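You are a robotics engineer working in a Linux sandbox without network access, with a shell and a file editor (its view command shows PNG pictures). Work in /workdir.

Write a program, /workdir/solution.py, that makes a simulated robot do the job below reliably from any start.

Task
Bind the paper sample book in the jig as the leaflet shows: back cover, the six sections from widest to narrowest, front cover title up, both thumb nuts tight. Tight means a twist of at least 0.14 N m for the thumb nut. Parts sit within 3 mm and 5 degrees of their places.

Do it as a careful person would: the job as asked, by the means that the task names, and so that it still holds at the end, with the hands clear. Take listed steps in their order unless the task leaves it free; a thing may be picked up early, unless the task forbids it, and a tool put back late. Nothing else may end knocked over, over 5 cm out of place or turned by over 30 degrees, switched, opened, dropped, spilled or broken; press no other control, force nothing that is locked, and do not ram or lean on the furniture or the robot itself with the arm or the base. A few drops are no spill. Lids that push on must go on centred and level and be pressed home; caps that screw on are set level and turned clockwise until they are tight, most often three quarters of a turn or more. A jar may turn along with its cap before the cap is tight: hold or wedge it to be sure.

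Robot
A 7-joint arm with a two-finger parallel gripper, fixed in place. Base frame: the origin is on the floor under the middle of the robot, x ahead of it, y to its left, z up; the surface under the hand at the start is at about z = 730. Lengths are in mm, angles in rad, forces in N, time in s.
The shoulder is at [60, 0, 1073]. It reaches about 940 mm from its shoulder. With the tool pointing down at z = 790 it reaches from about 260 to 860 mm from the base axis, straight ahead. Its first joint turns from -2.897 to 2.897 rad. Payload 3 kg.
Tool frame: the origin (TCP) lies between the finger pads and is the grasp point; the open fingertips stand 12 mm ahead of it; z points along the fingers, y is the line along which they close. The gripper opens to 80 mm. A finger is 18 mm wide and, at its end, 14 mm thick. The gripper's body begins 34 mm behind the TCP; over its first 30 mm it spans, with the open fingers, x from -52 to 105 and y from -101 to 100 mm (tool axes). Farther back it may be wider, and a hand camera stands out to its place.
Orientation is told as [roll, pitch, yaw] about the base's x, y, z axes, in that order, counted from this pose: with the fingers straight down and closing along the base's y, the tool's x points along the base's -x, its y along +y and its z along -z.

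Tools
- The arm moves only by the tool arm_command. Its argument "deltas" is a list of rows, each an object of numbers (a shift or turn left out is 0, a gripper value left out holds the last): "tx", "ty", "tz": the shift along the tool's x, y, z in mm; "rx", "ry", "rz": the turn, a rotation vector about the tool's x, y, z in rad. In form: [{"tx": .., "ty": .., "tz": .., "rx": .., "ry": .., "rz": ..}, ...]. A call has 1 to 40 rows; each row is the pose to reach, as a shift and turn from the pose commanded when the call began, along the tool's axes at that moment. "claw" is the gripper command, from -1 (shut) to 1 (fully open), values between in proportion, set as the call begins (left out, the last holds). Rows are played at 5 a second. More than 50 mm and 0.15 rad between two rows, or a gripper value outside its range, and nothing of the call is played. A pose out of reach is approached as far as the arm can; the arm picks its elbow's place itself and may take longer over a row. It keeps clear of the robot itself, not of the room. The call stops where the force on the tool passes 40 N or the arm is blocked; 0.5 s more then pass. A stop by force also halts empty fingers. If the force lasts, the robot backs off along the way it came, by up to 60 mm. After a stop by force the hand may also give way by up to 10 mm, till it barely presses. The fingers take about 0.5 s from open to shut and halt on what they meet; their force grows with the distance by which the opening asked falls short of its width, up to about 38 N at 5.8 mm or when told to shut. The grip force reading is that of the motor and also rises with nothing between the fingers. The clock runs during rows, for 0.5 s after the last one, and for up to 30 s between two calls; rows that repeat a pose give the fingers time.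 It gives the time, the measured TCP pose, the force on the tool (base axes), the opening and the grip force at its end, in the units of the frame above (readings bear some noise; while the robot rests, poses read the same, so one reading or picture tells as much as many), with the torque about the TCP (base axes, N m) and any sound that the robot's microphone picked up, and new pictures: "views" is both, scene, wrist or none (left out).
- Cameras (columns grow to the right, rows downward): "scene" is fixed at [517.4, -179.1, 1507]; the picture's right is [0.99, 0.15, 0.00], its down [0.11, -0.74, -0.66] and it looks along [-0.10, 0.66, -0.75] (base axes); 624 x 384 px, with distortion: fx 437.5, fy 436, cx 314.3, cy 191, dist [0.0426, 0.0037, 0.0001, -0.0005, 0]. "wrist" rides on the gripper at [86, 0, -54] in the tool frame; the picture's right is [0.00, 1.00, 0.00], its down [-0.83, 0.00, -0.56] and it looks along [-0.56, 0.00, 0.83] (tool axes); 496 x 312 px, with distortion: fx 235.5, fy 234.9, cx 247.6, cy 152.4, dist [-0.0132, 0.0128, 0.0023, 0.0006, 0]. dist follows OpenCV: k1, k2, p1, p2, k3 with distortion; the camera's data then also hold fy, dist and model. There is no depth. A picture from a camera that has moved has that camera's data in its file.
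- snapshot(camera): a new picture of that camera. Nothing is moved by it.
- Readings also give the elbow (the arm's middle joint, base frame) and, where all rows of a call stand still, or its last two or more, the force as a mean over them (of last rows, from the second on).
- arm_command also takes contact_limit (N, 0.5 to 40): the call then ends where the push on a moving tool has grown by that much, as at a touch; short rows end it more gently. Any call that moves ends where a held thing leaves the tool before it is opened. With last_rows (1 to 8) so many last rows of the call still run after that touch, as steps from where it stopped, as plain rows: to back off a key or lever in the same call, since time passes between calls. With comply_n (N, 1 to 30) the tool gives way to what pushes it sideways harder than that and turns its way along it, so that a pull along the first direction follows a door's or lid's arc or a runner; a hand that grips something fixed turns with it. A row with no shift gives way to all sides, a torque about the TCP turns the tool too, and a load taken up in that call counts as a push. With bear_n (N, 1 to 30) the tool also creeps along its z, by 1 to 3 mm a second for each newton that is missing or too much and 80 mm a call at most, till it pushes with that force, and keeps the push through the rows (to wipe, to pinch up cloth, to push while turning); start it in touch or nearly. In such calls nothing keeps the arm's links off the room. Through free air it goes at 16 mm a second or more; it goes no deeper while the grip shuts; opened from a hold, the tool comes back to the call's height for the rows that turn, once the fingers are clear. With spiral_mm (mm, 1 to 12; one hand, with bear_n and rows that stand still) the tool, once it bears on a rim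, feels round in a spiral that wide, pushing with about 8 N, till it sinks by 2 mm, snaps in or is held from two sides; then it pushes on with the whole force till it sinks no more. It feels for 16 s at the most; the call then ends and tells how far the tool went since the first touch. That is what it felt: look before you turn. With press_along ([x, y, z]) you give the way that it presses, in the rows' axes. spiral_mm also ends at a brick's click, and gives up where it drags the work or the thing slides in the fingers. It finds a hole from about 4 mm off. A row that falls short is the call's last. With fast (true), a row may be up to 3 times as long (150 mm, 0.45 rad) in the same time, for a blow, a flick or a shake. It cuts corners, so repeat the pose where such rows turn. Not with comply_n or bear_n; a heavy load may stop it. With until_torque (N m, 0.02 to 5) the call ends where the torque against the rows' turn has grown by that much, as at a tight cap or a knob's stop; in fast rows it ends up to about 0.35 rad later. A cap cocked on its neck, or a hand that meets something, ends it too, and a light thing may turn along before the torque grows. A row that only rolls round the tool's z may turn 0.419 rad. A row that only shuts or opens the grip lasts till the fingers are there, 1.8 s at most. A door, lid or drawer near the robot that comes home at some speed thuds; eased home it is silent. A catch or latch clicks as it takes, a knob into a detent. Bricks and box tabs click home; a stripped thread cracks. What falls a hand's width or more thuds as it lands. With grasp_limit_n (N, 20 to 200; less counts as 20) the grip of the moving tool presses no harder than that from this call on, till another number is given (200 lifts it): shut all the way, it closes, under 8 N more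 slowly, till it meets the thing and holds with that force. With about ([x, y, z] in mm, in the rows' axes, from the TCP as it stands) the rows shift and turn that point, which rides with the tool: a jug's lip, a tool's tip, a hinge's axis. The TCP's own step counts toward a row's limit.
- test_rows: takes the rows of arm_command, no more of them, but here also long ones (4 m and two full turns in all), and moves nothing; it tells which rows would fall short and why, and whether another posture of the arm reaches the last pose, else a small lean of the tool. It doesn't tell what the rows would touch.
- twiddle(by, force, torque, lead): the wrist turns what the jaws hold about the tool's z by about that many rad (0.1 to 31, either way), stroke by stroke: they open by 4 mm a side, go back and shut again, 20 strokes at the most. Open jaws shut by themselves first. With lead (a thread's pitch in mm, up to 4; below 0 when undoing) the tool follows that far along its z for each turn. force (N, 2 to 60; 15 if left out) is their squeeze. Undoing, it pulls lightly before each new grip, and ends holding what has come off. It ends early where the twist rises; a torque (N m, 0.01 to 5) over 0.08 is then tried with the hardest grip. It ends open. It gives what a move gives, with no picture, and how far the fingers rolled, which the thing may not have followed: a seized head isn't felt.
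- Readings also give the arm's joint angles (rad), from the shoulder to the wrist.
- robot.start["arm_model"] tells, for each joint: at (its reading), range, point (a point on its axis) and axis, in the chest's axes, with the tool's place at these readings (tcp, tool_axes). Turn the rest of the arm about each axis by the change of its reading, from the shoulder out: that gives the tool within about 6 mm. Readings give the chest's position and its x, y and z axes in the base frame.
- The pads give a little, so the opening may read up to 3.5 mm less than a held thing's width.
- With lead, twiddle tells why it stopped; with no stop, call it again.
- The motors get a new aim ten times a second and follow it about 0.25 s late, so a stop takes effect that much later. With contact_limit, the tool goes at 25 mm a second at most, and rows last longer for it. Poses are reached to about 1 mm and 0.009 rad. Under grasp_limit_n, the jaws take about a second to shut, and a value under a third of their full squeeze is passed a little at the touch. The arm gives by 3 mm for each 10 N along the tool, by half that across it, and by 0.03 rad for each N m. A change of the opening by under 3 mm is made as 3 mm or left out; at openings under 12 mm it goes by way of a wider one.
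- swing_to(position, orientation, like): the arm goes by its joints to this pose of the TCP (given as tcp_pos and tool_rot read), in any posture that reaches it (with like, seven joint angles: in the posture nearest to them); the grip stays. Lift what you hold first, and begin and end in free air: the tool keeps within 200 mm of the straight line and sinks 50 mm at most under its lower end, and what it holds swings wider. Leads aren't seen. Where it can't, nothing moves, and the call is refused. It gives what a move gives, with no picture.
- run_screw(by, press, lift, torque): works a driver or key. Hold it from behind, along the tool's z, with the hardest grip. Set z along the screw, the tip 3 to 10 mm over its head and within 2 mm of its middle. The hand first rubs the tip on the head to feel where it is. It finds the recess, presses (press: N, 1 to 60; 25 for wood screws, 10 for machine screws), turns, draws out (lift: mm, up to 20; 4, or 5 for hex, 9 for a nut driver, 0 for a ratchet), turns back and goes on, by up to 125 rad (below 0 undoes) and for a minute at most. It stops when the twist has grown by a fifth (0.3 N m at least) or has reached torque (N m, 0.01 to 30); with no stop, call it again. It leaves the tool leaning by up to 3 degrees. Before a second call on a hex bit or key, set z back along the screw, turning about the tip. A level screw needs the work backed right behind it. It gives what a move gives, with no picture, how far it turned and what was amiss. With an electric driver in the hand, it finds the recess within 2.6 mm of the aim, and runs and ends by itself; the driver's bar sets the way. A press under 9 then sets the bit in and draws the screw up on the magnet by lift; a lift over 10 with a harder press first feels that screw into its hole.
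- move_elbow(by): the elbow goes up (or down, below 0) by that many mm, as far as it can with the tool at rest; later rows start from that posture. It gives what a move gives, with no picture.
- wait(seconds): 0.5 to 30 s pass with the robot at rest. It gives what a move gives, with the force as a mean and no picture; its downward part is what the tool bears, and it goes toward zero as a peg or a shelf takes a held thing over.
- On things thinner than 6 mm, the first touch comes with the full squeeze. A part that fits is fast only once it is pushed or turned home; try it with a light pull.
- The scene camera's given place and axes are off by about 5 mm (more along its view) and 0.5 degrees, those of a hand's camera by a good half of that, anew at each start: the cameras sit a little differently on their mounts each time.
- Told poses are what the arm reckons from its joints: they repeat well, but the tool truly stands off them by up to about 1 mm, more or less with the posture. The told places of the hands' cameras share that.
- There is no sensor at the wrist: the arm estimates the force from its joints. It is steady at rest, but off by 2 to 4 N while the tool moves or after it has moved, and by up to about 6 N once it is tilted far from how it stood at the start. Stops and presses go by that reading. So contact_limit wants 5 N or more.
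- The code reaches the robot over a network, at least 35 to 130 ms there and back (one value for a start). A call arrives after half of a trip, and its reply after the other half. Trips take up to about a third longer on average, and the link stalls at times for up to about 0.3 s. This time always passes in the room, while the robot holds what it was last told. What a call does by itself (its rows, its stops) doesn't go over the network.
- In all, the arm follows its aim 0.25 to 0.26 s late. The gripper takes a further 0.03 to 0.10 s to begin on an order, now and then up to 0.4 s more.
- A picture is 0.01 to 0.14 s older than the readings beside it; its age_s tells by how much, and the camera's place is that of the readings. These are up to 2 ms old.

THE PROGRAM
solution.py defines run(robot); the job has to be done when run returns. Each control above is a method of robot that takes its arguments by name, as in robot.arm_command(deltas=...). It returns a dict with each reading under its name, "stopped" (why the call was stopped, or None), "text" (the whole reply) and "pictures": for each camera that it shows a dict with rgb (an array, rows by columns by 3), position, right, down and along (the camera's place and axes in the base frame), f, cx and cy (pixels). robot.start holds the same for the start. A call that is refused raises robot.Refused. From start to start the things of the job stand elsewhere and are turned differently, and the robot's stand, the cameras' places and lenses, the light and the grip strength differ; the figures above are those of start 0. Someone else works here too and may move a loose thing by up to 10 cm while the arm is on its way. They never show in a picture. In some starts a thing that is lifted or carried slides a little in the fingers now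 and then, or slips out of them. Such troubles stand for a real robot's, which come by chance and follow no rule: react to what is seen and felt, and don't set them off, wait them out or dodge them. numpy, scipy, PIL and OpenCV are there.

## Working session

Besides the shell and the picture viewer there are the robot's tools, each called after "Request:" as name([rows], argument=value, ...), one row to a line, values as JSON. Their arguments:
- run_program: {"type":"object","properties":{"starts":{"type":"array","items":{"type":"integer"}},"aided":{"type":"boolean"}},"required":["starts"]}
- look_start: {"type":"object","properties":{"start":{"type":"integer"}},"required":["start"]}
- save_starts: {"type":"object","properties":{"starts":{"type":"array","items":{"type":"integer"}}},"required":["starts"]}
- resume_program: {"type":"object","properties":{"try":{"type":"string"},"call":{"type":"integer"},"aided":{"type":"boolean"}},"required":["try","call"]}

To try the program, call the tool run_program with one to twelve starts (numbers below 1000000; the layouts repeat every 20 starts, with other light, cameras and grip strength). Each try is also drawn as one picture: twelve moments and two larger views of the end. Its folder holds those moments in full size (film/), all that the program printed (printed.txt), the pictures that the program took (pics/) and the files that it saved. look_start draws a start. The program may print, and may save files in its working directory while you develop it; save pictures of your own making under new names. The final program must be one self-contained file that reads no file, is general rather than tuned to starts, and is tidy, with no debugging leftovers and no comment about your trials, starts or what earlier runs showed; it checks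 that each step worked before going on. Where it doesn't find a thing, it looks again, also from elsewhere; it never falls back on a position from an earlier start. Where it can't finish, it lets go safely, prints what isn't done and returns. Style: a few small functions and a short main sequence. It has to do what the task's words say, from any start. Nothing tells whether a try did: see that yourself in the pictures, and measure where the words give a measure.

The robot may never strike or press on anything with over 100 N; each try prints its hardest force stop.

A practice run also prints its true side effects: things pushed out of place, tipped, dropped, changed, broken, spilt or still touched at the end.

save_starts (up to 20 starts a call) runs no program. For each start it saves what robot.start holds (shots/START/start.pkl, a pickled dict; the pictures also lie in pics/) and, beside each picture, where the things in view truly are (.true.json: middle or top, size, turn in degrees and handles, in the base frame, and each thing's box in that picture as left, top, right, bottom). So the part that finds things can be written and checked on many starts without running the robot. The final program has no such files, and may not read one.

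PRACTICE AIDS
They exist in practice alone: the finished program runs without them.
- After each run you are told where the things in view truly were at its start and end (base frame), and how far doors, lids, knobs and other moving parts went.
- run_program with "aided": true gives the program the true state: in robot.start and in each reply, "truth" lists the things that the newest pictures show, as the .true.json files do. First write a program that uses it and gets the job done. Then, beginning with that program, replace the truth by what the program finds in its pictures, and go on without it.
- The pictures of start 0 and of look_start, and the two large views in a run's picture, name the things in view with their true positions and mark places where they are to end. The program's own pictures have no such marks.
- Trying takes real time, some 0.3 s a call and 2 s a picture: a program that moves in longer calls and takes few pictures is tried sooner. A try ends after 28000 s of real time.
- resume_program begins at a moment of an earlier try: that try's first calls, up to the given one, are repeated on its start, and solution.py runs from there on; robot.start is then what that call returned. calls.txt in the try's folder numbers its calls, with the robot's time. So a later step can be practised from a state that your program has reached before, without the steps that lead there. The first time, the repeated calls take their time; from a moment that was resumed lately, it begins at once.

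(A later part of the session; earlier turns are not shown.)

```bash
cd /workdir/src; cat a_vision.py
```

```text
"""Binds the paper sample book: back cover, six sections, front cover, two thumb nuts.

Parts are found by colour and then measured by fitting their outlines to wrist pictures.
Poses are 4 x 4 frames with z up. A part's origin is the middle of its underside, and its y points to the spine.
"""
from contextlib import suppress
from dataclasses import dataclass

import cv2
import numpy as np
from numpy.linalg import inv, norm
from scipy.ndimage import gaussian_filter1d, label
from scipy.spatial.transform import Rotation

TABLE, BOARD_TOP, JIG_FLOOR, RAIL_TOP = 730.0, 739.0, 744.0, 749.0
POST_X, POST_Y, POST_TIP = 40.0, 20.0, 53.0
BOOK_HEIGHT = 44.0
SPINE_TO_HOLE = 9.0
LEAFLET_LEAN = 0.49

SHOULDER = np.array([60.0, 0.0, 0.0])
REACH = 786.0  # from the shoulder's axis, with the hand upright
TRAVEL_Z = 830.0  # held parts pass over the posts
CAMERA = np.array([-86.2, 0.0, 54.2])  # in the hand's frame
FINGERTIP = 12.5
FINGER_ROOM = 27.0
LEANS = -0.42, 0.85  # how far the hand can lean either way, close to a surface
TORQUE = 0.2
TRIES = 12

# how far a guessed pose may be off, along and about its own axes
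LYING = [2.5, 2.5, 0.6, 0.003, 0.003, 0.03]
TUMBLED = [4.0, 4.0, 8.0, 0.15, 0.08, 0.04]
ROLLED = [4.0, 4.0, 8.0, 0.001, 0.001, 0.25]
UNCALIBRATED = [3.0, 3.0, 5.0, 0.01, 0.01, 0.03]
STANDING = [1.2, 1.2, 0.2, 0.001, 0.001, 0.01]
SEATED = [1.2, 1.2, 1.0, 0.01, 0.01, 0.01]
IN_HAND = [3.0, 1.0, 1.5, 0.01, 0.05, 0.015]
NUT_IN_HAND = [3.0, 0.5, 0.1, 0.003, 0.02, 0.001]
CAMERA_SEAT = [3.0, 3.0, 6.0, 0.006, 0.006, 0.006]

# hue, half its range, least and most saturation, least and most brightness
COLOURS = {
    "blue": (206, 14, 0.42, 2, 0.2, 2),
    "green": (114, 28, 0.33, 2, 0.1, 2),
    "yellow": (56, 15, 0.46, 2, 0.15, 2),
    "orange": (27, 15, 0.6, 2, 0.2, 2),
    "pink": (308, 46, 0.22, 0.62, 0.25, 2),
    "red": (2, 12, 0.56, 2, 0.15, 2),
    "navy": (225, 24, 0.18, 0.58, -1, 0.6),
    "brass": (43, 18, 0.56, 2, 0.12, 2),
}
# where the leaflet shows each colour: across from its middle, and up from its foot
LEAFLET_PRINTS = {"blue": (53, 235), "green": (151, 235), "yellow": (-148, 150), "orange": (-47, 150),
                  "pink": (53, 151), "red": (154, 152), "navy": (-48, 224)}


class Setback(Exception):
    """A step went wrong and may be tried again."""


class Unfinished(Exception):
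    """The job can't go on."""


# Geometry

def pose(x=0.0, y=0.0, z=0.0, yaw=0.0):
    c, s = np.cos(yaw), np.sin(yaw)
    return np.array([[c, -s, 0, x], [s, c, 0, y], [0, 0, 1, z], [0, 0, 0, 1.0]])


def nudge(step):
    """The motion given by a shift and a rotation vector."""
    motion = pose(*step[:3])
    motion[:3, :3] = cv2.Rodrigues(np.array(step[3:], float))[0]
    return motion


def step_to(start, end):
    motion = inv(start) @ end
    return np.r_[motion[:3, 3], Rotation.from_matrix(motion[:3, :3]).as_rotvec()]


def pitch(angle):
    return nudge([0, 0, 0, 0, angle, 0])


def roll(angle):
    return nudge([0, 0, 0, angle, 0, 0])


def up(frame, height):
    return pose(z=height) @ frame


def carry(frame, points):
    return points @ frame[:3, :3].T + frame[:3, 3]


def wrap(angle):
    return (angle + np.pi) % (2 * np.pi) - np.pi


def ways_round(count):
    return np.arange(count) * 2 * np.pi / count


def heading(frame):
    return np.arctan2(-frame[0, 1], frame[1, 1])


def levelled(frame, z):
    return pose(*frame[:2, 3], z, heading(frame))


def tilt(frame):
    return norm(frame[:2, 2])


def polar(frame):
    """Distance and bearing from the shoulder's axis."""
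    x, y, _ = frame[:3, 3] - SHOULDER
    return np.hypot(x, y), np.arctan2(y, x)


def facing(radius, bearing, z):
    return pose(*SHOULDER[:2], z, bearing) @ pose(radius)


def twist(hand):
    """How far the last joint is from the middle of its range."""
    return wrap(heading(hand) - polar(hand)[1] - np.pi / 4)


def box(x0, x1, y0, y1, z0, z1):
    return np.array([(x, y, z) for x in (x0, x1) for y in (y0, y1) for z in (z0, z1)], float)


def patch(half_x, half_y, cell=1):
    x, y = np.meshgrid(np.arange(-half_x, half_x + cell / 2, cell), np.arange(-half_y, half_y + cell / 2, cell))
    return np.dstack([x, y, np.zeros_like(x)])


def lathe(x, y, *rings, sides=24):
    a = ways_round(sides)
    return np.vstack([np.c_[x + r * np.cos(a), y + r * np.sin(a), np.full(sides, z)] for r, z in rings])


# The things

@dataclass(eq=False)
class Feature:
    """Convex solids whose joint outline shows in pictures; a hole has the colour on its outside."""
    solids: list
    colour: str
    hole: bool = False
    weight: float = 1.0


@dataclass(eq=False)
class Part:
    name: str
    colour: str
    length: float
    width: float
    height: float
    features: list
    tips: float = 0.0  # the height of the fingertips that hold it
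    turns: int = 1  # how many ways round a guess at its pose has to be tried
    upward: tuple = (0, 0, 1)  # where its proper top side faces

    @property
    def least_span(self):
        return min(self.length, self.width)

    @property
    def body(self):
        return box(-self.length / 2, self.length / 2, -self.width / 2, self.width / 2, 0, self.height)

    @property
    def top(self):
        """Points all over the top face."""
        x, y = np.meshgrid(*[np.linspace(-size / 2, size / 2, int(size / 8) + 2) for size in (self.length, self.width)])
        return np.c_[x.ravel(), y.ravel(), np.full(x.size, 0 if self is JIG else self.height)]


def plate(name, colour, length, width, height):
    holes = [lathe(x, width / 2 - SPINE_TO_HOLE, (3.65, height)) for x in (-POST_X, POST_X)]
    part = Part(name, colour, length, width, height, [], tips=1 - height / 2, turns=2)
    part.features = [Feature([part.body], colour), Feature(holes, colour, True, 2)]
    return part


def posts(above, places=((-POST_X, POST_Y), (POST_X, POST_Y))):
    rods = [lathe(x, y, (3, above), (3, POST_TIP - 1.2), (2, POST_TIP), sides=12) for x, y in places]
    return Part("posts", "brass", 6, 6, POST_TIP, [Feature(rods, "brass")])


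def fallen_nut(angle, tips):
    """A nut that has tipped over by an angle, with its origin under the middle of its rim."""
    lying = pitch(-angle) @ pose(z=-8.2)
    rim, foot = lathe(0, 0, (9.7, 3.5), (9.7, 13)), lathe(0, 0, (6, 0), (6, 3.5))
    lying = up(lying, -carry(lying, np.vstack([rim, foot]))[:, 2].min())
    features = [Feature([carry(lying, rim), carry(lying, foot)], "brass")]
    if abs(np.cos(angle)) > 0.5:
        features.append(Feature([carry(lying, lathe(0, 0, (3.2, 13 * (np.cos(angle) > 0))))], "brass", True))
    length, _, height = np.ptp(np.vstack(features[0].solids), axis=0)
    return Part("thumb nut", "brass", length, 20, height, features, tips, 8 if np.sin(angle) > 0.5 else 1, lying[:3, 2])


BACK = plate("back cover", "navy", 134, 58, 4)
BACK.features[1] = posts(BACK.height).features[0]
FRONT = plate("front cover", "navy", 134, 32, 4)
FRONT.features.append(Feature([box(-28.5, 28.5, -11.4, 11.4, 4, 4)], "navy", True))
SECTIONS = [plate(f"{colour} section", colour, 130, 56 - 4 * i, 6)
            for i, colour in enumerate(("blue", "green", "yellow", "orange", "pink", "red"))]
LAYERS = [BACK, *SECTIONS, FRONT]
NUT = Part("thumb nut", "brass", 20, 20, 13, tips=2.5, features=[
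    Feature([lathe(0, 0, (9.7, 2.5), (9.7, 13))], "brass"), Feature([lathe(0, 0, (3.2, 13))], "brass", True)])
NUT_TILTED, NUT_ON_SIDE, NUT_OVER = fallen_nut(0.72, 2.5), fallen_nut(np.pi / 2, 3.0), fallen_nut(np.pi, 0.8)
NUTS = [NUT, NUT_TILTED, NUT_ON_SIDE, NUT_OVER]
JIG = Part("jig", "dark", 170, 94, 4.5, [Feature(
    [bar * (sx, sy, 1) for sx in (1, -1) for sy in (1, -1)
     for bar in (box(35.3, 74.55, 29.7, 36.4, 0.5, 4.5), box(67.8, 74.55, 12.25, 36.4, 0.5, 4.5))], "dark")])


def place_of(part):
    """A layer's pose in the book."""
    level = sum(layer.height for layer in LAYERS[:LAYERS.index(part)])
    return pose(0, (BACK.width - part.width) / 2, level)


def board_under(layer, jig):
    """Points on the rails that a layer lies on, and on that stretch of their board, which is wider towards the jig."""
    wider = np.copysign(20, (inv(layer) @ jig)[0, 3])
    tops = [patch(95, 40, 5) + (wider, 0, BOARD_TOP - RAIL_TOP), *(patch(4, 40, 4) + (x, 0, 0) for x in (-52, 52))]
    return carry(levelled(layer, RAIL_TOP), np.vstack([top.reshape(-1, 3) for top in tops]))


def on_leaflet(across, upward):
    return across, upward * np.sin(LEAFLET_LEAN), upward * np.cos(LEAFLET_LEAN)


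# Seeing

def first(match):
    return match[0]


def ramp(value, soft):
    return np.clip(0.5 + value / soft, 0, 1)


def sample(image, pixels, how=cv2.INTER_LINEAR):
    pixels = pixels.astype(np.float32)
    return cv2.remap(image, pixels[..., 0], pixels[..., 1], how)


class View:
    """A picture with its camera's frame; `hidden` lists solids that block the sight."""

    def __init__(self, picture, mount=np.eye(4), hidden=()):
        self.picture, self.mount, self.hidden = picture, mount, list(hidden)
        self.rgb = picture["rgb"].astype(np.float32)
        self.grain = np.median(norm(self.rgb - cv2.GaussianBlur(self.rgb, (0, 0), 1), axis=2)[::3, ::3])
        self.told = pose(*picture["position"])
        self.told[:3, :3] = np.array([picture[k] for k in ("right", "down", "along")]).T
        self.frame = self.told @ mount
        self.free = np.zeros(self.rgb.shape[:2], np.float32)
        self.free[3:-3, 3:-3] = 1
        for solid in hidden:
            cv2.fillConvexPoly(self.free, cv2.convexHull(self.project(solid).astype(np.int32)), 0)
        self.maps = {}

    def without(self, solids):
        return View(self.picture, self.mount, self.hidden + list(solids))

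    def project(self, points, frame=None):
        frame, lens = self.frame if frame is None else frame, self.picture
        local = (points - frame[:3, 3]) @ frame[:3, :3]
        x, y = np.moveaxis(np.clip(local[..., :2] / np.maximum(local[..., 2:], 1), -30, 30), -1, 0)
        k1, k2, p1, p2, k3 = lens.get("dist", np.zeros(5))
        r2 = np.minimum(x * x + y * y, 2)
        gain = 1 + r2 * (k1 + r2 * (k2 + r2 * k3))
        bent = np.stack([x * gain + 2 * p1 * x * y + p2 * (r2 + 2 * x * x),
                         y * gain + 2 * p2 * x * y + p1 * (r2 + 2 * y * y)], -1)
        return bent * (lens["f"], lens.get("fy", lens["f"])) + (lens["cx"], lens["cy"])

    def likeness(self, colour):
        """How well each pixel matches a colour, from 0 to 1."""
        if colour not in self.maps:
            smooth = cv2.GaussianBlur(self.rgb, (0, 0), 1.0 if colour == "navy" else 0.5)
            hue, sat, val = cv2.split(cv2.cvtColor(smooth / 255, cv2.COLOR_RGB2HSV))
            sat += 0.6 * np.maximum(val - 0.6, 0)  # highlights are washed out
            if colour == "dark":
                like = ramp(0.6 - val / (cv2.dilate(val, np.ones((15, 15))) + 0.02), 0.4)
            else:
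                middle, span, s0, s1, v0, v1 = COLOURS[colour]
                like = (ramp(span - abs((hue - middle + 180) % 360 - 180), 8) * ramp(sat - s0, 0.16)
                        * ramp(s1 - sat, 0.16) * ramp(val - v0, 0.1) * ramp(v1 - val, 0.1))
            self.maps[colour] = like
        return self.maps[colour]


def find_leaflet(view, ahead):
    """Matches the leaflet's coloured prints near the frame `ahead`. Returns a score and the middle of its foot."""
    blurred = {c: cv2.GaussianBlur(view.likeness(c) * view.free, (0, 0), 2) for c in LEAFLET_PRINTS}
    best = 0.0, ahead
    for reach, cell, swing in ((300, 8, 0.8), (16, 2, 0.06)):
        middle, grid = best[1], patch(reach, reach, cell)
        for yaw in np.linspace(-swing, swing, 33):
            frame = middle @ pose(yaw=yaw)
            score = np.mean([sample(blurred[c], view.project(carry(frame, grid + on_leaflet(u + k, h - k / 4))))
                             for c, (u, h) in LEAFLET_PRINTS.items() for k in (-20, 0, 20)], 0)
            i = np.unravel_index(score.argmax(), score.shape)
            best = max(best, (score[i], frame @ pose(*grid[i])), key=first)
    return best


def template(part, yaw, cell):
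    """Weights that reward the part's colour on its top face and punish it round about."""
    reach = int((np.hypot(part.length, part.width) / 2 + 10) / cell)
    u, v = np.meshgrid(*[np.arange(-reach, reach + 1) * cell] * 2)
    x, y = abs(u * np.cos(yaw) + v * np.sin(yaw)), abs(v * np.cos(yaw) - u * np.sin(yaw))
    beyond = np.maximum(x - part.length / 2, y - part.width / 2)
    if part is NUT:
        beyond = np.hypot(x, y) - part.width / 2
    inside, around = beyond < 0, (beyond > 2) & (beyond < 10)
    if part is FRONT:
        title = (x < 28) & (y < 11)
        inside, around = inside & ~title, around | title
    if part is JIG:
        inside = (x > 35) & (x < 74) & (y > 12) & (y < 36.5) & ((x > 67.5) | (y > 29.5))
        around = (beyond < -3) & ~inside
    return (inside / inside.sum() - around / around.sum()).astype(np.float32)


def has_colours(view, part, where):
    """Whether a layer shows its colour at an end and in the middle, where only the front cover has a label."""
    spots = [view.project(carry(where, patch(8, 8) + (x, 0, part.height))) for x in (0, -54, 54)]
    middle, *ends = [sample(view.likeness(part.colour), pixels).mean() > 0.45 for pixels in spots]
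    return any(ends) and middle != (part is FRONT)


def candidates(views, part, middle, reach, z, count):
    """The best matches of a part lying flat at height z, within `reach` of `middle`: (score, pose)."""
    cell = 1.5 if part is NUT else 2.5
    steps = np.arange(-reach - part.length / 2 - 12, reach + part.length / 2 + 12, cell)
    x, y = np.meshgrid(middle[0, 3] + steps, middle[1, 3] + steps)
    plane = np.dstack([x, y, np.full_like(x, z + part.height)])
    like = sum(sample(view.likeness(part.colour) * view.free, view.project(plane)) for view in views)
    like /= np.maximum(sum(sample(view.free, view.project(plane)) for view in views), 1)
    yaws = [0.0] if part is NUT else np.linspace(0, np.pi, 45, endpoint=False)
    scores = np.array([cv2.filter2D(like, -1, template(part, yaw, cell), borderType=cv2.BORDER_CONSTANT)
                       for yaw in yaws])
    best = np.where(np.hypot(x - middle[0, 3], y - middle[1, 3]) <= reach, scores.max(0), -1)
    found = []
    while len(found) < count and best.max() > 0.2:
        i = np.unravel_index(best.argmax(), best.shape)
        found.append((best[i], pose(x[i], y[i], z, yaws[scores[:, i[0], i[1]].argmax()])))
        best[np.hypot(x - x[i], y - y[i]) < part.length / 2 + 5] = -1
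    return found


def carved(views, part, middle, reach):
    """Guesses at the pose of a layer at any slope, from the space that three or more views all show in its colour."""
    grid = np.array([carry(levelled(middle, z), patch(reach, reach, 3)) for z in TABLE + np.arange(0, 90, 3)])
    pixels = [view.project(np.vstack(grid)) for view in views]
    seen = sum(sample(view.free, at) for view, at in zip(views, pixels))
    shown = sum(sample(view.free * view.likeness(part.colour), at) for view, at in zip(views, pixels))
    blobs, _ = label(((shown > 0.85 * seen) & (seen > 2.5)).reshape(grid.shape[:3]))
    guesses = []
    for points in (grid[blobs == i] for i in np.argsort(np.bincount(blobs.ravel()))[::-1][1:3]):
        if len(points) > 150:
            along, _, normal = np.linalg.svd(points - points.mean(0), full_matrices=False)[2]
            normal = np.copysign(1, normal[2]) * normal
            guess = pose(*points.mean(0) - normal * part.height / 2)
            guess[:3, :3] = np.c_[along, np.cross(normal, along), normal]
            guesses.append(guess)
    return guesses


def outline(view, part, where):
    """Points on the visible outline (part's frame), their normals in the picture and their features."""
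    points, normals, owners = [], [], []
    for index, feature in enumerate(part.features):
        corners = [view.project(carry(where, solid)).astype(np.float32) for solid in feature.solids]
        hulls = [cv2.convexHull(c, returnPoints=False)[:, 0] for c in corners]
        filled = np.zeros_like(view.free)
        for pixels, hull in zip(corners, hulls):
            cv2.fillConvexPoly(filled, np.round(pixels[hull] * 16).astype(np.int32), 1, shift=4)
        for solid, pixels, hull in zip(feature.solids, corners, hulls):
            for a, b in zip(hull, np.roll(hull, -1)):
                run = pixels[b] - pixels[a]
                size = max(float(np.hypot(*run)), 1e-3)
                count = int(np.clip(size / 3.5, 1, 150))
                along = (np.arange(count)[:, None] + 0.5) / count
                on_edge = solid[a] + along * (solid[b] - solid[a])
                normal = np.array([run[1], -run[0]]) / size
                spots = view.project(carry(where, on_edge))[None]
                seen = (sample(view.free, spots) > 0.99) & (sample(filled, spots + 2.5 * normal) < 0.5)
                points += list(on_edge[seen[0]])
                normals += [-normal if feature.hole else normal] * seen.sum()
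                owners += [index] * seen.sum()
    return np.reshape(points, (-1, 3)), np.reshape(normals, (-1, 2)), np.array(owners, int)


def edge_profiles(view, part, pixels, normals, owners, offsets):
    """Along each normal: the size of the colour step, and how much it looks like the part's edge."""
    spots = pixels[:, None] + offsets[:, None] * normals[:, None]
    sideways = (normals[:, ::-1] * (1, -1))[:, None]
    colours = np.mean([sample(view.rgb, spots + k * sideways, cv2.INTER_CUBIC) for k in (-0.8, 0, 0.8)], 0)
    step = norm(gaussian_filter1d(colours, 2.5, axis=1, order=1), axis=2) * 4
    clear = np.maximum(step - 0.8 * view.grain, 0)
    trust = clear / (clear + 1 + 0.04 * colours.max(2))
    for index, feature in enumerate(part.features):
        own = owners == index
        if own.any():
            inner = sample(view.likeness(feature.colour), spots[own] - 2 * normals[own, None])
            outer = sample(view.likeness(feature.colour), spots[own] + 2 * normals[own, None])
            trust[own] *= (0.3 + 0.7 * inner) * (1 - 0.4 * outer)
    return step, trust


class Evidence:
    """What one view shows along the outline of a part at a supposed pose."""

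    def __init__(self, view, part, where, reach):
        points, normals, self.owners = outline(view, part, where)
        self.pixels = view.project(carry(where, points))
        self.offsets = np.arange(-reach - 2, reach + 2.01, 0.25)
        self.weights = np.array([feature.weight for feature in part.features])[self.owners]
        sizes = [0.1] * 3 + [0.001] * 3
        tiny = [nudge(step) for step in np.diag(sizes)]
        moved = [view.project(carry(where @ t, points)) for t in tiny]
        moved += [view.project(carry(where, points), view.frame @ t) for t in tiny]
        self.slopes = ((np.array(moved) - self.pixels) * normals).sum(2).T / (sizes * 2)
        self.step = self.trust = np.zeros((0, len(self.offsets)))
        if len(points):
            self.step, self.trust = edge_profiles(view, part, self.pixels, normals, self.owners, self.offsets)
        self.trust[:, 1:-1] *= (self.step[:, 1:-1] >= self.step[:, :-2]) & (self.step[:, 1:-1] > self.step[:, 2:])
        self.trust[:, abs(self.offsets) > reach] = 0

    def agreement(self, trials, blur):
        """For each trial motion of the part, the edge strength that its outline would lie on."""
        strength = gaussian_filter1d(self.trust, 4 * blur, axis=1) * 10 * blur
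        cells = np.clip((trials @ self.slopes[:, :6].T - self.offsets[0]) * 4 + 0.5, 0, len(self.offsets) - 1)
        return strength[np.arange(len(strength)), cells.astype(int)] @ self.weights

    def nearest(self, spread):
        """The offset of the most likely edge on each normal, and the trust in it."""
        i = np.clip((self.trust * np.exp(-0.5 * (self.offsets / spread) ** 2)).argmax(1), 1, len(self.offsets) - 2)
        rows = np.arange(len(i))
        a, b, c = (self.step[rows, i + k] for k in (-1, 0, 1))
        fine = np.clip(0.5 * (a - c) / np.minimum(a - 2 * b + c, -1e-6), -0.5, 0.5)
        return self.offsets[i] + 0.25 * fine, self.trust[rows, i]


def coarse_fit(part, where, views, slack):
    """Tries many poses within the slack and returns the one whose outline lies best on edges."""
    evidence = [Evidence(view, part, where, 16) for view in views]
    noise = np.random.default_rng(0).normal(size=(2500, 6)) * slack
    noise[0] = 0
    best = np.zeros(6)
    for spread, blur in ((1, 1.6), (0.4, 1.0), (0.15, 0.7)):
        trials = best + spread * noise
        merit = sum(e.agreement(trials, blur) for e in evidence)
        best = trials[(merit - 1.5 * ((trials / slack) ** 2).sum(1)).argmax()]
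    return best


def fit(part, guess, views, slack, mount_slack=None):
    """Fits a part's outline to the views. Returns its pose and the share of each feature that agrees.

    `slack` is how far the guess may be off along and about its own axes. With `mount_slack`
    the camera's seat on the hand is fitted too, and the views are corrected.
    """
    slack = np.array(slack, float)
    spare = len(part.features)
    prior = 1 / np.r_[slack, [1e-6] * 6 if mount_slack is None else mount_slack, [0.3] * spare] ** 2
    state = np.r_[coarse_fit(part, guess, views, slack), np.zeros(6 + spare)]
    seats = [view.frame for view in views]
    for spread in (2.0, 1.3, 1.0, 0.8) if mount_slack is None else (8, 6, 4, 3, 2, 1.3, 1.0, 0.8):
        evidence = [Evidence(view, part, guess @ nudge(state[:6]), np.ceil(2 * spread)) for view in views]
        owners = np.concatenate([e.owners for e in evidence])
        offsets, trust = np.concatenate([e.nearest(spread) for e in evidence], 1)
        slopes = np.c_[np.vstack([e.slopes for e in evidence]), np.eye(spare)[owners]]
        weights = trust * np.concatenate([e.weights for e in evidence])
        change, misses = np.zeros_like(state), offsets - state[12:][owners]
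        for _ in range(6):
            w = 2 * weights / (1 + ((misses - slopes @ change) / (0.5 * spread)) ** 2)
            change = np.linalg.solve(slopes.T * w @ slopes + np.diag(prior), slopes.T @ (w * misses) - prior * state)
        state += change
        for view, seat in zip(views, seats):
            view.frame = seat @ nudge(state[6:12])
    agrees = (abs(misses - slopes @ change) < 0.8) & (trust > 0.2)
    support = [agrees[owners == i].sum() / max((owners == i).sum(), 12) for i in range(spare)]
    return guess @ nudge(state[:6]), np.array(support)


def best_fit(views, part, guesses, slacks):
    """The score and the pose of the best of the guesses once fitted; None unless the views bear it out."""
    best = 0.72 if part is JIG else 0.55, None
    for guess in guesses[:4]:
        for turn in ways_round(part.turns):
            where = guess @ pose(yaw=turn)
            for slack in slacks:
                where, support = fit(part, where, views, slack)
            best = max(best, (support.prod() ** (1 / len(support)), where), key=first)
        if best[0] > 0.85:
            break
    return best


def recognise(views, part, middle, reach, levels, slacks=(LYING,)):
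    """A score and the pose of a part near `middle`, at about one of the levels, or None."""
    found = [match for z in levels for match in candidates(views, NUT if part in NUTS else part, middle, reach, z, 2)]
    guesses = [guess for _, guess in sorted(found, key=first, reverse=True)
               if part not in LAYERS or any(has_colours(view, part, guess) for view in views)]
    return best_fit(views, part, guesses, slacks)


def identify(views, part, middle, reach):
    """How the views show a part near `middle`, lying flat or else tumbled: a score, its pose or None, and its shape."""
    if part is JIG:
        return *recognise(views, part, middle, reach, [JIG_FLOOR], [UNCALIBRATED] * 2), part
    levels = [BOARD_TOP, TABLE] if part is NUT else [RAIL_TOP, BOARD_TOP, TABLE]
    options = [(*recognise(views, part, middle, reach, levels), part)]
    if options[0][0] < (0.9 if part is NUT else 0.8):
        levels = TABLE + np.arange(0 if part is NUT else 5, 70, 12)
        tumbled = [recognise(views, part, middle, reach, levels, [TUMBLED] * 2)]
        if part is NUT:
            options += [(*recognise(views, shape, middle, reach, levels, [ROLLED]), shape) for shape in NUTS]
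        else:
            tumbled.append(best_fit(views, part, carved(views, part, middle, reach + 50), [TUMBLED] * 2))
        options += [(score - 0.08, where, part) for score, where in tumbled]
    return max(options, key=lambda option: (option[1] is not None, option[0]))


def confirm(part, guess, views, slack):
    """The pose of a part that should be at about `guess`."""
    where, support = fit(part, guess, views, slack)
    if support.min() < 0.3 or support.mean() < 0.5:
        raise Setback(f"the {part.name} can't be seen where it should be")
    return where
```

```bash
cd /workdir/src; sed -n 1,380p b_job.py
```

```text
# Moving

def path(start, goal, step):
    """Poses along a straight line; the hand turns the way that its last joint allows."""
    turn = twist(goal) - twist(start) + wrap(polar(goal)[1] - polar(start)[1])
    begin, end = (step_to(pose(), frame @ pose(yaw=-heading(frame))) for frame in (start, goal))
    change = end - begin
    count = int(max(norm(change[:3]) / step, (abs(turn) + norm(change[3:])) / 0.13)) + 1
    return [nudge(begin + change * t) @ pose(yaw=heading(start) + turn * t) for t in np.arange(1, count + 1) / count]


def misfit(frame, goal):
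    """The larger of the sideways errors at two points as far apart as the posts."""
    error = step_to(frame, goal)
    return np.hypot(error[0], abs(error[1]) + POST_X * abs(error[5]))


class Arm:
    """Moves the hand, whose frame has z up and x pointing from the camera to the fingers."""
    TO_TOOL = np.array([-1, 1, -1, -1, 1, -1])

    def __init__(self, robot):
        self.robot = robot
        self.mount = self.aim = pose()
        self.tint = 1.0
        self.held = self.grip = None
        self.last_seen = {}
        self.read(robot.start, 1)
        self.skew = (robot.start["pictures"]["wrist"]["position"] - carry(self.hand, CAMERA)) * (1, 1, 0)

    @property
    def load(self):
        """The pose of the held part."""
        return self.hand @ self.grip

    def read(self, reply, trust):
        """Takes in a reply, and draws the pose thought to be commanded towards the measured one."""
        self.hand = pose(*reply["tcp_pos"])
        self.hand[:3, :3] = Rotation.from_euler("xyz", reply["tool_rot"]).as_matrix()
        self.opening = reply["gripper_width"]
        self.sag = abs(carry(inv(facing(*polar(self.hand), 0)), np.array(reply["elbow"]))[1])
        self.aim = self.aim @ nudge(step_to(self.aim, self.hand) * (1 if reply["stopped"] else trust))
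        if self.held:
            self.last_seen[self.held.name] = self.load
            if self.opening < self.held.least_span - 5:
                lost, self.held = self.held, None
                raise Setback(f"the {lost.name} slipped out of the fingers")
        return reply["stopped"]

    def play(self, frames, trust=0.6, **options):
        rows = [dict(zip(("tx", "ty", "tz", "rx", "ry", "rz"), (step_to(self.aim, frame) * self.TO_TOOL).tolist()))
                for frame in frames]
        try:
            reply = self.robot.arm_command(deltas=rows, **options)
        except self.robot.Refused as refusal:
            raise Setback(refusal) from refusal
        self.aim = frames[-1]
        return self.read(reply, trust)

    def move(self, goal, step=40.0, **options):
        """Goes straight to the goal. Returns why it was stopped, if it was."""
        for _ in range(3):
            frames = path(self.aim, goal, step)
            stopped = self.play(frames[:40], **options)
            if stopped or len(frames) <= 40:
                break
        return stopped

    def settle(self, goal, tolerance=2.0, step=40.0):
        """Goes to the goal through free air and corrects what is left over."""
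        for _ in range(4):
            if self.move(goal, step):
                raise Setback("the hand was stopped on its way")
            if misfit(self.hand, goal) < tolerance and abs(self.hand[2, 3] - goal[2, 3]) < 1 + tolerance:
                return
        if norm(step_to(self.hand, goal)[:3]) > 5:
            raise Setback("a place is out of reach")

    def travel(self, goal, tolerance=3.0):
        """Goes up, across and down, and keeps the elbow from sagging sideways."""
        if self.aim[2, 3] < TRAVEL_Z - 8:
            self.move(up(self.aim, TRAVEL_Z - self.aim[2, 3]), 20)
        if self.sag > 70:
            self.read(self.robot.move_elbow(by=300), 0.6)
        if goal[2, 3] < TRAVEL_Z - 8:
            self.settle(up(goal, TRAVEL_Z - goal[2, 3]), 5)
        self.settle(goal, tolerance)

    def lower(self, depth, step=0.8, axis=np.array([0, 0, 1])):
        """Goes down the axis until the hand meets something. Returns how much of the depth is left."""
        bottom = self.hand[:3, 3] @ axis - depth
        for _ in range(5):
            stopped = self.move(pose(*-depth * axis) @ self.aim, step, contact_limit=6)
            before, depth = depth, self.hand[:3, 3] @ axis - bottom
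            if not stopped or depth > before - 0.7:
                break
        return depth

    def feel_in(self):
        """Feels round for the opening that the held part has missed, and pushes it in."""
        self.play([self.aim] * 2, 1, bear_n=6, spiral_mm=2.5)

    def open(self, width, rise=0.0):
        self.held = None
        if abs(self.opening - width) > 1:
            self.play([up(self.aim, rise)] * 2, claw=float(np.clip(width / 40 - 1, -1, 1)))

    def shut(self, force):
        self.play([self.aim] * 2, claw=-1.0, grasp_limit_n=force)

    def close_on(self, part, where):
        self.shut(25)
        if not part.least_span - 4 < self.opening < part.width + 4:
            raise Setback(f"the fingers missed the {part.name}")
        self.held, self.grip = part, inv(self.hand) @ where
        self.grip[1, 3] = 0

    def nip_up(self, hand):
        """Gives a nut a last slow stroke with a firm grip, which slips once the nut is home."""
        self.settle(facing(*polar(hand), hand[2, 3]) @ pose(yaw=np.pi / 4 + 1.4), 0.7)
        self.shut(36)
        self.play([self.aim @ pose(yaw=-0.07 * row) for row in range(1, 31)], 1)
        self.open(NUT.width + 12)

    def look(self):
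        """A wrist view, taken once the arm has come to rest."""
        self.read(self.robot.wait(seconds=0.5), 0)
        gap = self.opening / 2
        finger = np.vstack([box(-10, 10, gap - 1.5, gap + 15, -13, 12), box(-12, 12, gap + 6, gap + 27, 30, 36)])
        picture = self.robot.snapshot(camera="wrist")["pictures"]["wrist"]
        picture = {**picture, "rgb": picture["rgb"] / self.tint, "position": picture["position"] - self.skew}
        return View(picture, self.mount, [carry(self.hand, finger * (1, side, 1)) for side in (1, -1)])

    def look_twice(self, hand, apart):
        """Two views from either side of a pose of the open hand, which together tell heights."""
        views = []
        for side in sorted((apart / 2, -apart / 2), key=lambda y: abs(y - (inv(hand) @ self.aim)[1, 3])):
            self.travel(hand @ pose(y=side), 6)
            self.open(80)
            views.append(self.look())
        return views


# The job

def grasp_pose(part, where, along=0.0, turn=0.0, lean=0.0):
    """The hand across a part, with the fingertips just under a plate or just over what a nut lies on."""
    return where @ pose(along, 0, part.tips + 9 * abs(np.sin(lean)), np.pi + turn) @ pitch(lean) @ pose(z=FINGERTIP)


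def righting(nut, grip):
    """How far up a held nut's top can be turned by leaning the hand, and that lean."""
    return max(((pitch(lean) @ grip)[2, :3] @ nut.upward, lean) for lean in np.linspace(*LEANS, 9))


def on_rails(where):
    return abs(where[2, 3] - RAIL_TOP) + 50 * tilt(where) < 3


def near(frame, others, distance):
    return any(norm(frame[:2, 3] - other[:2, 3]) < distance for other in others)


def covers(part, where, points):
    """Which of the points lie over or under a part."""
    return (abs(carry(inv(where), points)[:, :2]) < (part.length / 2, part.width / 2)).all(1)


def extent(part, where, rails):
    """From where to where a layer reaches along the y of the rails."""
    along = carry(inv(rails) @ where, part.body)[:, 1]
    return np.array([along.min(), along.max()])


def shunts(part, shift, row):
    """How far each layer of a row of extents has to give way, for one of them to shift and have finger room."""
    plan, middle = {part: shift}, row[part].mean()
    for side in (1, -1):
        edge = side * (middle + shift) + part.width / 2 + FINGER_ROOM
        for other in sorted(row, key=lambda other: side * row[other].mean()):
            if side * (row[other].mean() - middle) > 0:
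                push = max(0, edge - min(side * row[other]))
                plan[other], edge = side * push, max(side * row[other]) + push + 5
    return {layer: push for layer, push in reversed(plan.items()) if abs(push) > 2}


class Bench:
    """Knows where things are, and takes them."""
    HAND = [box(-31, 31, -101, 101, 34, 64), box(-62, 52, -55, 55, 50, 80), box(-105, -62, -28, 28, 34, 80)]
    # rounds of overviews: their swings round the shoulder, their dip, and how many of their matches to visit
    SEARCH = [((), 0, 2), ((0,), 0.1, 3), ((0.3, -0.3), 0.3, 4), ((-0.15, 0.15), -0.25, 4), ((0.7, -0.7), 0.1, 4),
              ((-0.4, 0, 0.4), 0.1, 8)]

    def __init__(self, arm):
        self.arm = arm
        eye = View(arm.robot.start["pictures"]["scene"]).frame
        self.middle = pose(*eye[:3, 3] + eye[:3, 2] * (TABLE - eye[2, 3]) / eye[2, 2])
        self.overviews = []
        self.leaflet, self.leaflet_score = None, 0.35
        self.last_seen = arm.last_seen
        self.loose = [*LAYERS, NUT]
        self.fastened = []  # poses of the nuts that are to stay on their posts
        self.slots = {}  # where on the rails each layer was first seen
        self.standing = {}  # points on the jig with the book, and on the board under each layer
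        self.rest = None  # a free place on the rails to set a part down
        self.blocked = []  # hand poses at which the fingers met something
        self.chance = np.random.default_rng(0)

    def note(self, part, where):
        self.last_seen[part.name] = where
        if part in LAYERS and on_rails(where) and part not in self.slots:
            self.slots[part] = levelled(where, RAIL_TOP)
            self.standing[part] = board_under(where, self.middle)

    def overview(self, swings, dip):
        """Looks over the table from high up, the more steeply the larger the dip, and notes where the leaflet stands."""
        radius, bearing = polar(self.middle)
        self.overviews = []
        for swing in swings:
            self.arm.travel(facing(np.clip(radius - 170, 350, 560), bearing + swing, TABLE + 280) @ pitch(dip), 10)
            self.arm.open(80)
            self.overviews.append(self.arm.look())
            score, foot = find_leaflet(self.overviews[-1], facing(radius + 180, bearing, TABLE) @ pose(yaw=-np.pi / 2))
            if score > self.leaflet_score:
                self.leaflet, self.leaflet_score = foot, score

    def allows(self, hand):
        """Whether the hand can be there without stretching the arm, folding the wrist or touching the leaflet."""
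        if self.leaflet is not None:
            x, y, z = carry(inv(self.leaflet) @ hand, np.vstack(self.HAND)).T
            if x.min() < 230 and x.max() > -230 and (y - z * np.tan(LEAFLET_LEAN)).max() > -15:
                return False
        wrist = polar(hand @ pose(z=200))[0]
        return 200 + 2.3 * (polar(hand)[0] - wrist) <= wrist <= REACH

    def fits(self, hand, opening, part):
        """Whether the hand, at a part, keeps clear of the table and of all else that is known."""
        others = [carry(self.last_seen[other.name], other.top) for other in self.loose
                  if other.name != part.name and other.name in self.last_seen]
        table = patch(110, 110, 5).reshape(-1, 3) + (*hand[:2, 3], TABLE)
        points = carry(inv(hand), np.vstack([*self.standing.values(), table, *others]))
        fingers = [box(-11, 11, opening / 2 - 1, opening / 2 + 15, 3.5 - FINGERTIP, 34) * (1, s, 1) for s in (1, -1)]
        touches = [((points > solid.min(0)) & (points < solid.max(0) + (0, 0, 99))).all(1).any()
                   for solid in self.HAND + fingers]
        return self.allows(hand) and abs(twist(hand)) < 2.6 and not any(touches)

    def hints(self, part, z):
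        """Places where the part may be: where it was, then what overviews from several sides show."""
        if part.name in self.last_seen:
            yield self.last_seen[part.name]
        for swings, dip, count in self.SEARCH:
            if swings:
                self.overview(swings, dip)
            found = [match for view in self.overviews for match in candidates([view], part, self.middle, 520, z, 6)]
            yield from [where for _, where in sorted(found, key=first, reverse=True) if 280 < polar(where)[0] < 930
                        and (self.leaflet is None or (inv(self.leaflet) @ where)[1, 3] < 0)][:count]
            if count == 3:
                yield self.middle

    def look_at(self, spot):
        radius, bearing = polar(spot)
        return self.arm.look_twice(facing(min(radius - 60, 760), bearing, TABLE + 160), 80)

    def look_around(self, spot, heights=(TRAVEL_Z,)):
        """Views of a spot from all four sides, as far as there is room."""
        views = []
        for yaw in (-np.pi / 2, 0, np.pi / 2, np.pi):
            for hand in filter(self.allows, [facing(*polar(spot), z) @ pose(yaw=yaw) @ pose(10) for z in heights]):
                self.arm.travel(hand, 5)
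                views.append(self.arm.look())
        return views

    def find(self, part, hidden=()):
        """Searches for a part. Returns its shape as it lies, its pose and the views that show it."""
        visited = []
        for hint in self.hints(part, {JIG: JIG_FLOOR, NUT: BOARD_TOP}.get(part, RAIL_TOP)):
            if near(hint, visited[-4:], 40):
                continue
            visited.append(hint)
            reach = 130 if self.leaflet is None else np.clip(-(inv(self.leaflet) @ hint)[1, 3], 40, 130)
            views = [view.without(hidden) for view in self.look_at(hint)]
            score, where, shape = identify(views, part, hint, reach)
            doubtful = where is None or shape is not part or tilt(where) > 0.03 or score < (0.9 if part is NUT else 0.68)
            if doubtful and part is not JIG:
                views += [view.without(hidden) for view in self.look_around(hint if where is None else where)]
                score, where, shape = identify(views, part, hint, reach)
            if where is not None and self.credible(part, score, where, views):
                self.note(part, where)
                return shape, where, views
        raise Unfinished(f"the {part.name} can't be found")

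    def credible(self, part, score, where, views):
        """Whether a match is neither a fastened nut nor rather another layer of a like colour."""
        if part is NUT:
            return score > 0.72 and not near(where, self.fastened, 16)
        rivals = [other for other in self.loose if other not in (part, NUT) and part is not JIG]
        return all(recognise(views, other, where, 6, [where[2, 3]])[0] <= score + 0.08 for other in rivals)

    def note_neighbours(self, part, where, views):
        for other in self.loose:
            if other is not part:
                score, there = recognise(views, other, where, 170, [BOARD_TOP if other is NUT else RAIL_TOP])
                if score > 0.6 and self.credible(other, score, there, views):
                    self.note(other, there)

    def make_room(self, part, where):
        """Draws layers along their rails until the hand can take a part. Returns whether anything was moved."""
        rails = self.slots[part]

        def along_rails(places):
            return {layer: extent(layer, there, rails) for layer, there in places
                    if on_rails(there) and abs((inv(rails) @ there)[0, 3]) < 100}

        def effort(plan):
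            middles = np.array([row[layer].mean() + push for layer, push in plan.items()])
            overhang = abs(middles - middles.clip(np.min(ends) + 18, np.max(ends) - 18))
            return sum(40 + abs(push) for push in plan.values()) + 30 * overhang.sum()

        row = along_rails((layer, self.last_seen[layer.name]) for layer in self.loose if layer in self.slots)
        ends = list(along_rails(self.slots.items()).values())
        hand = grasp_pose(part, where)
        plans = [shunts(part, shift, row) for shift in range(-150, 151, 3) if part in row
                 and all(self.allows(pose(*rails[:3, 1] * k) @ hand) for k in (shift, shift - 4 * np.sign(shift)))]
        plan = min(plans, key=effort, default={})
        for layer, push in plan.items():
            self.draw(layer, where if layer is part else self.find(layer)[1], rails[:3, 1] * push)
        return bool(plan)

    def draw(self, part, where, shift):
        """Slides a part under the fingertips. The hand leans towards the robot if it can, which reaches farther."""
        top = where @ pose(z=part.height)
        across = wrap(2 * (heading(where) - polar(where)[1] - np.pi / 2)) / 2
        turns = (np.clip(across, -0.9, 0.15), *np.arange(-0.4, -6, -0.4))
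        hands = [facing(*polar(top), top[2, 3]) @ pose(yaw=np.pi + turn) @ pitch(lean) @ pose(-15 * lean, 0, FINGERTIP)
                 for turn in turns for lean in (0.6, 0.3, 0)]
        hand = next((h for h in hands if all(self.fits(pose(*shift * k) @ h, 0, part) for k in (0, 1))), None)
        if hand is None:
            raise Setback(f"there is no room to reach the {part.name}")
        self.arm.travel(up(hand, 55))
        self.arm.open(40 if any(hand is h for h in hands[:3]) and tilt(where) < 0.03 and part in LAYERS else 0)
        if misfit(confirm(part, where, [self.arm.look()], LYING), where) > 6:
            raise Setback(f"the {part.name} has moved")
        self.arm.settle(up(hand, 25), step=15)
        if self.arm.lower(19, 4) > 3 or not 1.5 < self.arm.lower(12) < 11:
            raise Setback(f"the fingertips missed the {part.name}")
        down = -self.arm.aim[2, :3] * Arm.TO_TOOL[:3]
        self.arm.move(pose(*shift) @ self.arm.aim, 6, bear_n=7, press_along=down.tolist())
        self.arm.move(up(self.arm.aim, 20), 10)
        self.last_seen[part.name] = pose(*shift) @ where
        self.blocked.clear()

    def way_out(self, part, where, target):
        """A slide for a part that the fingers can't get round: down its slope, or else to where there is room.

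        The table may end just beyond the things that stand on it, so slides that stay among them come first.
        """
        if tilt(where) > 0.06:
            return np.r_[where[:2, 2] / tilt(where), 0] * 45
        walls = np.vstack([*self.standing.values()])
        among = cv2.convexHull(walls[:, :2].astype(np.float32))
        walls = walls[(walls[:, 2] > where[2, 3] + 2) & ~covers(part, where, walls)]
        shifts = [pose(yaw=yaw)[:3, 0] * distance for distance in (30, 55, 80, 120) for yaw in ways_round(12)]
        shifts.sort(key=lambda shift: norm(shift) + self.chance.uniform(0, 20)
                    - 4 * min(0, cv2.pointPolygonTest(among, tuple(where[:2, 3] + shift[:2]), True)))
        for shift in shifts:
            clear = not any(covers(part, pose(*shift * k) @ where, walls).any() for k in (0.25, 0.5, 0.75, 1))
            if clear and self.choose_grasp(part, pose(*shift) @ where, target):
                return shift
        raise Setback(f"there is no room round the {part.name}")

    def lay_flat(self, part, where):
        """Pinches a steeply leaning layer by its faces, stands it aslant at the rest and lets it sink flat."""
        arm, side, lean = self.arm, np.sign(where[2, 1]), np.arccos(abs(where[2, 1]))
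        ridge = pose(*carry(where, np.array([0, side * part.width, part.height]) / 2),
                     np.arctan2(side * where[1, 0], side * where[0, 0]))
        ways = [(ridge @ roll(-angle) @ pose(y=-6 * np.tan(min(lean - angle, 1)), yaw=turn), turn)
                for angle in np.minimum((0.45, 0.2, 0), lean) for turn in (0, np.pi)]
        hand, turn = next((way for way in ways if self.fits(way[0], 40, part)), (None, None))
```

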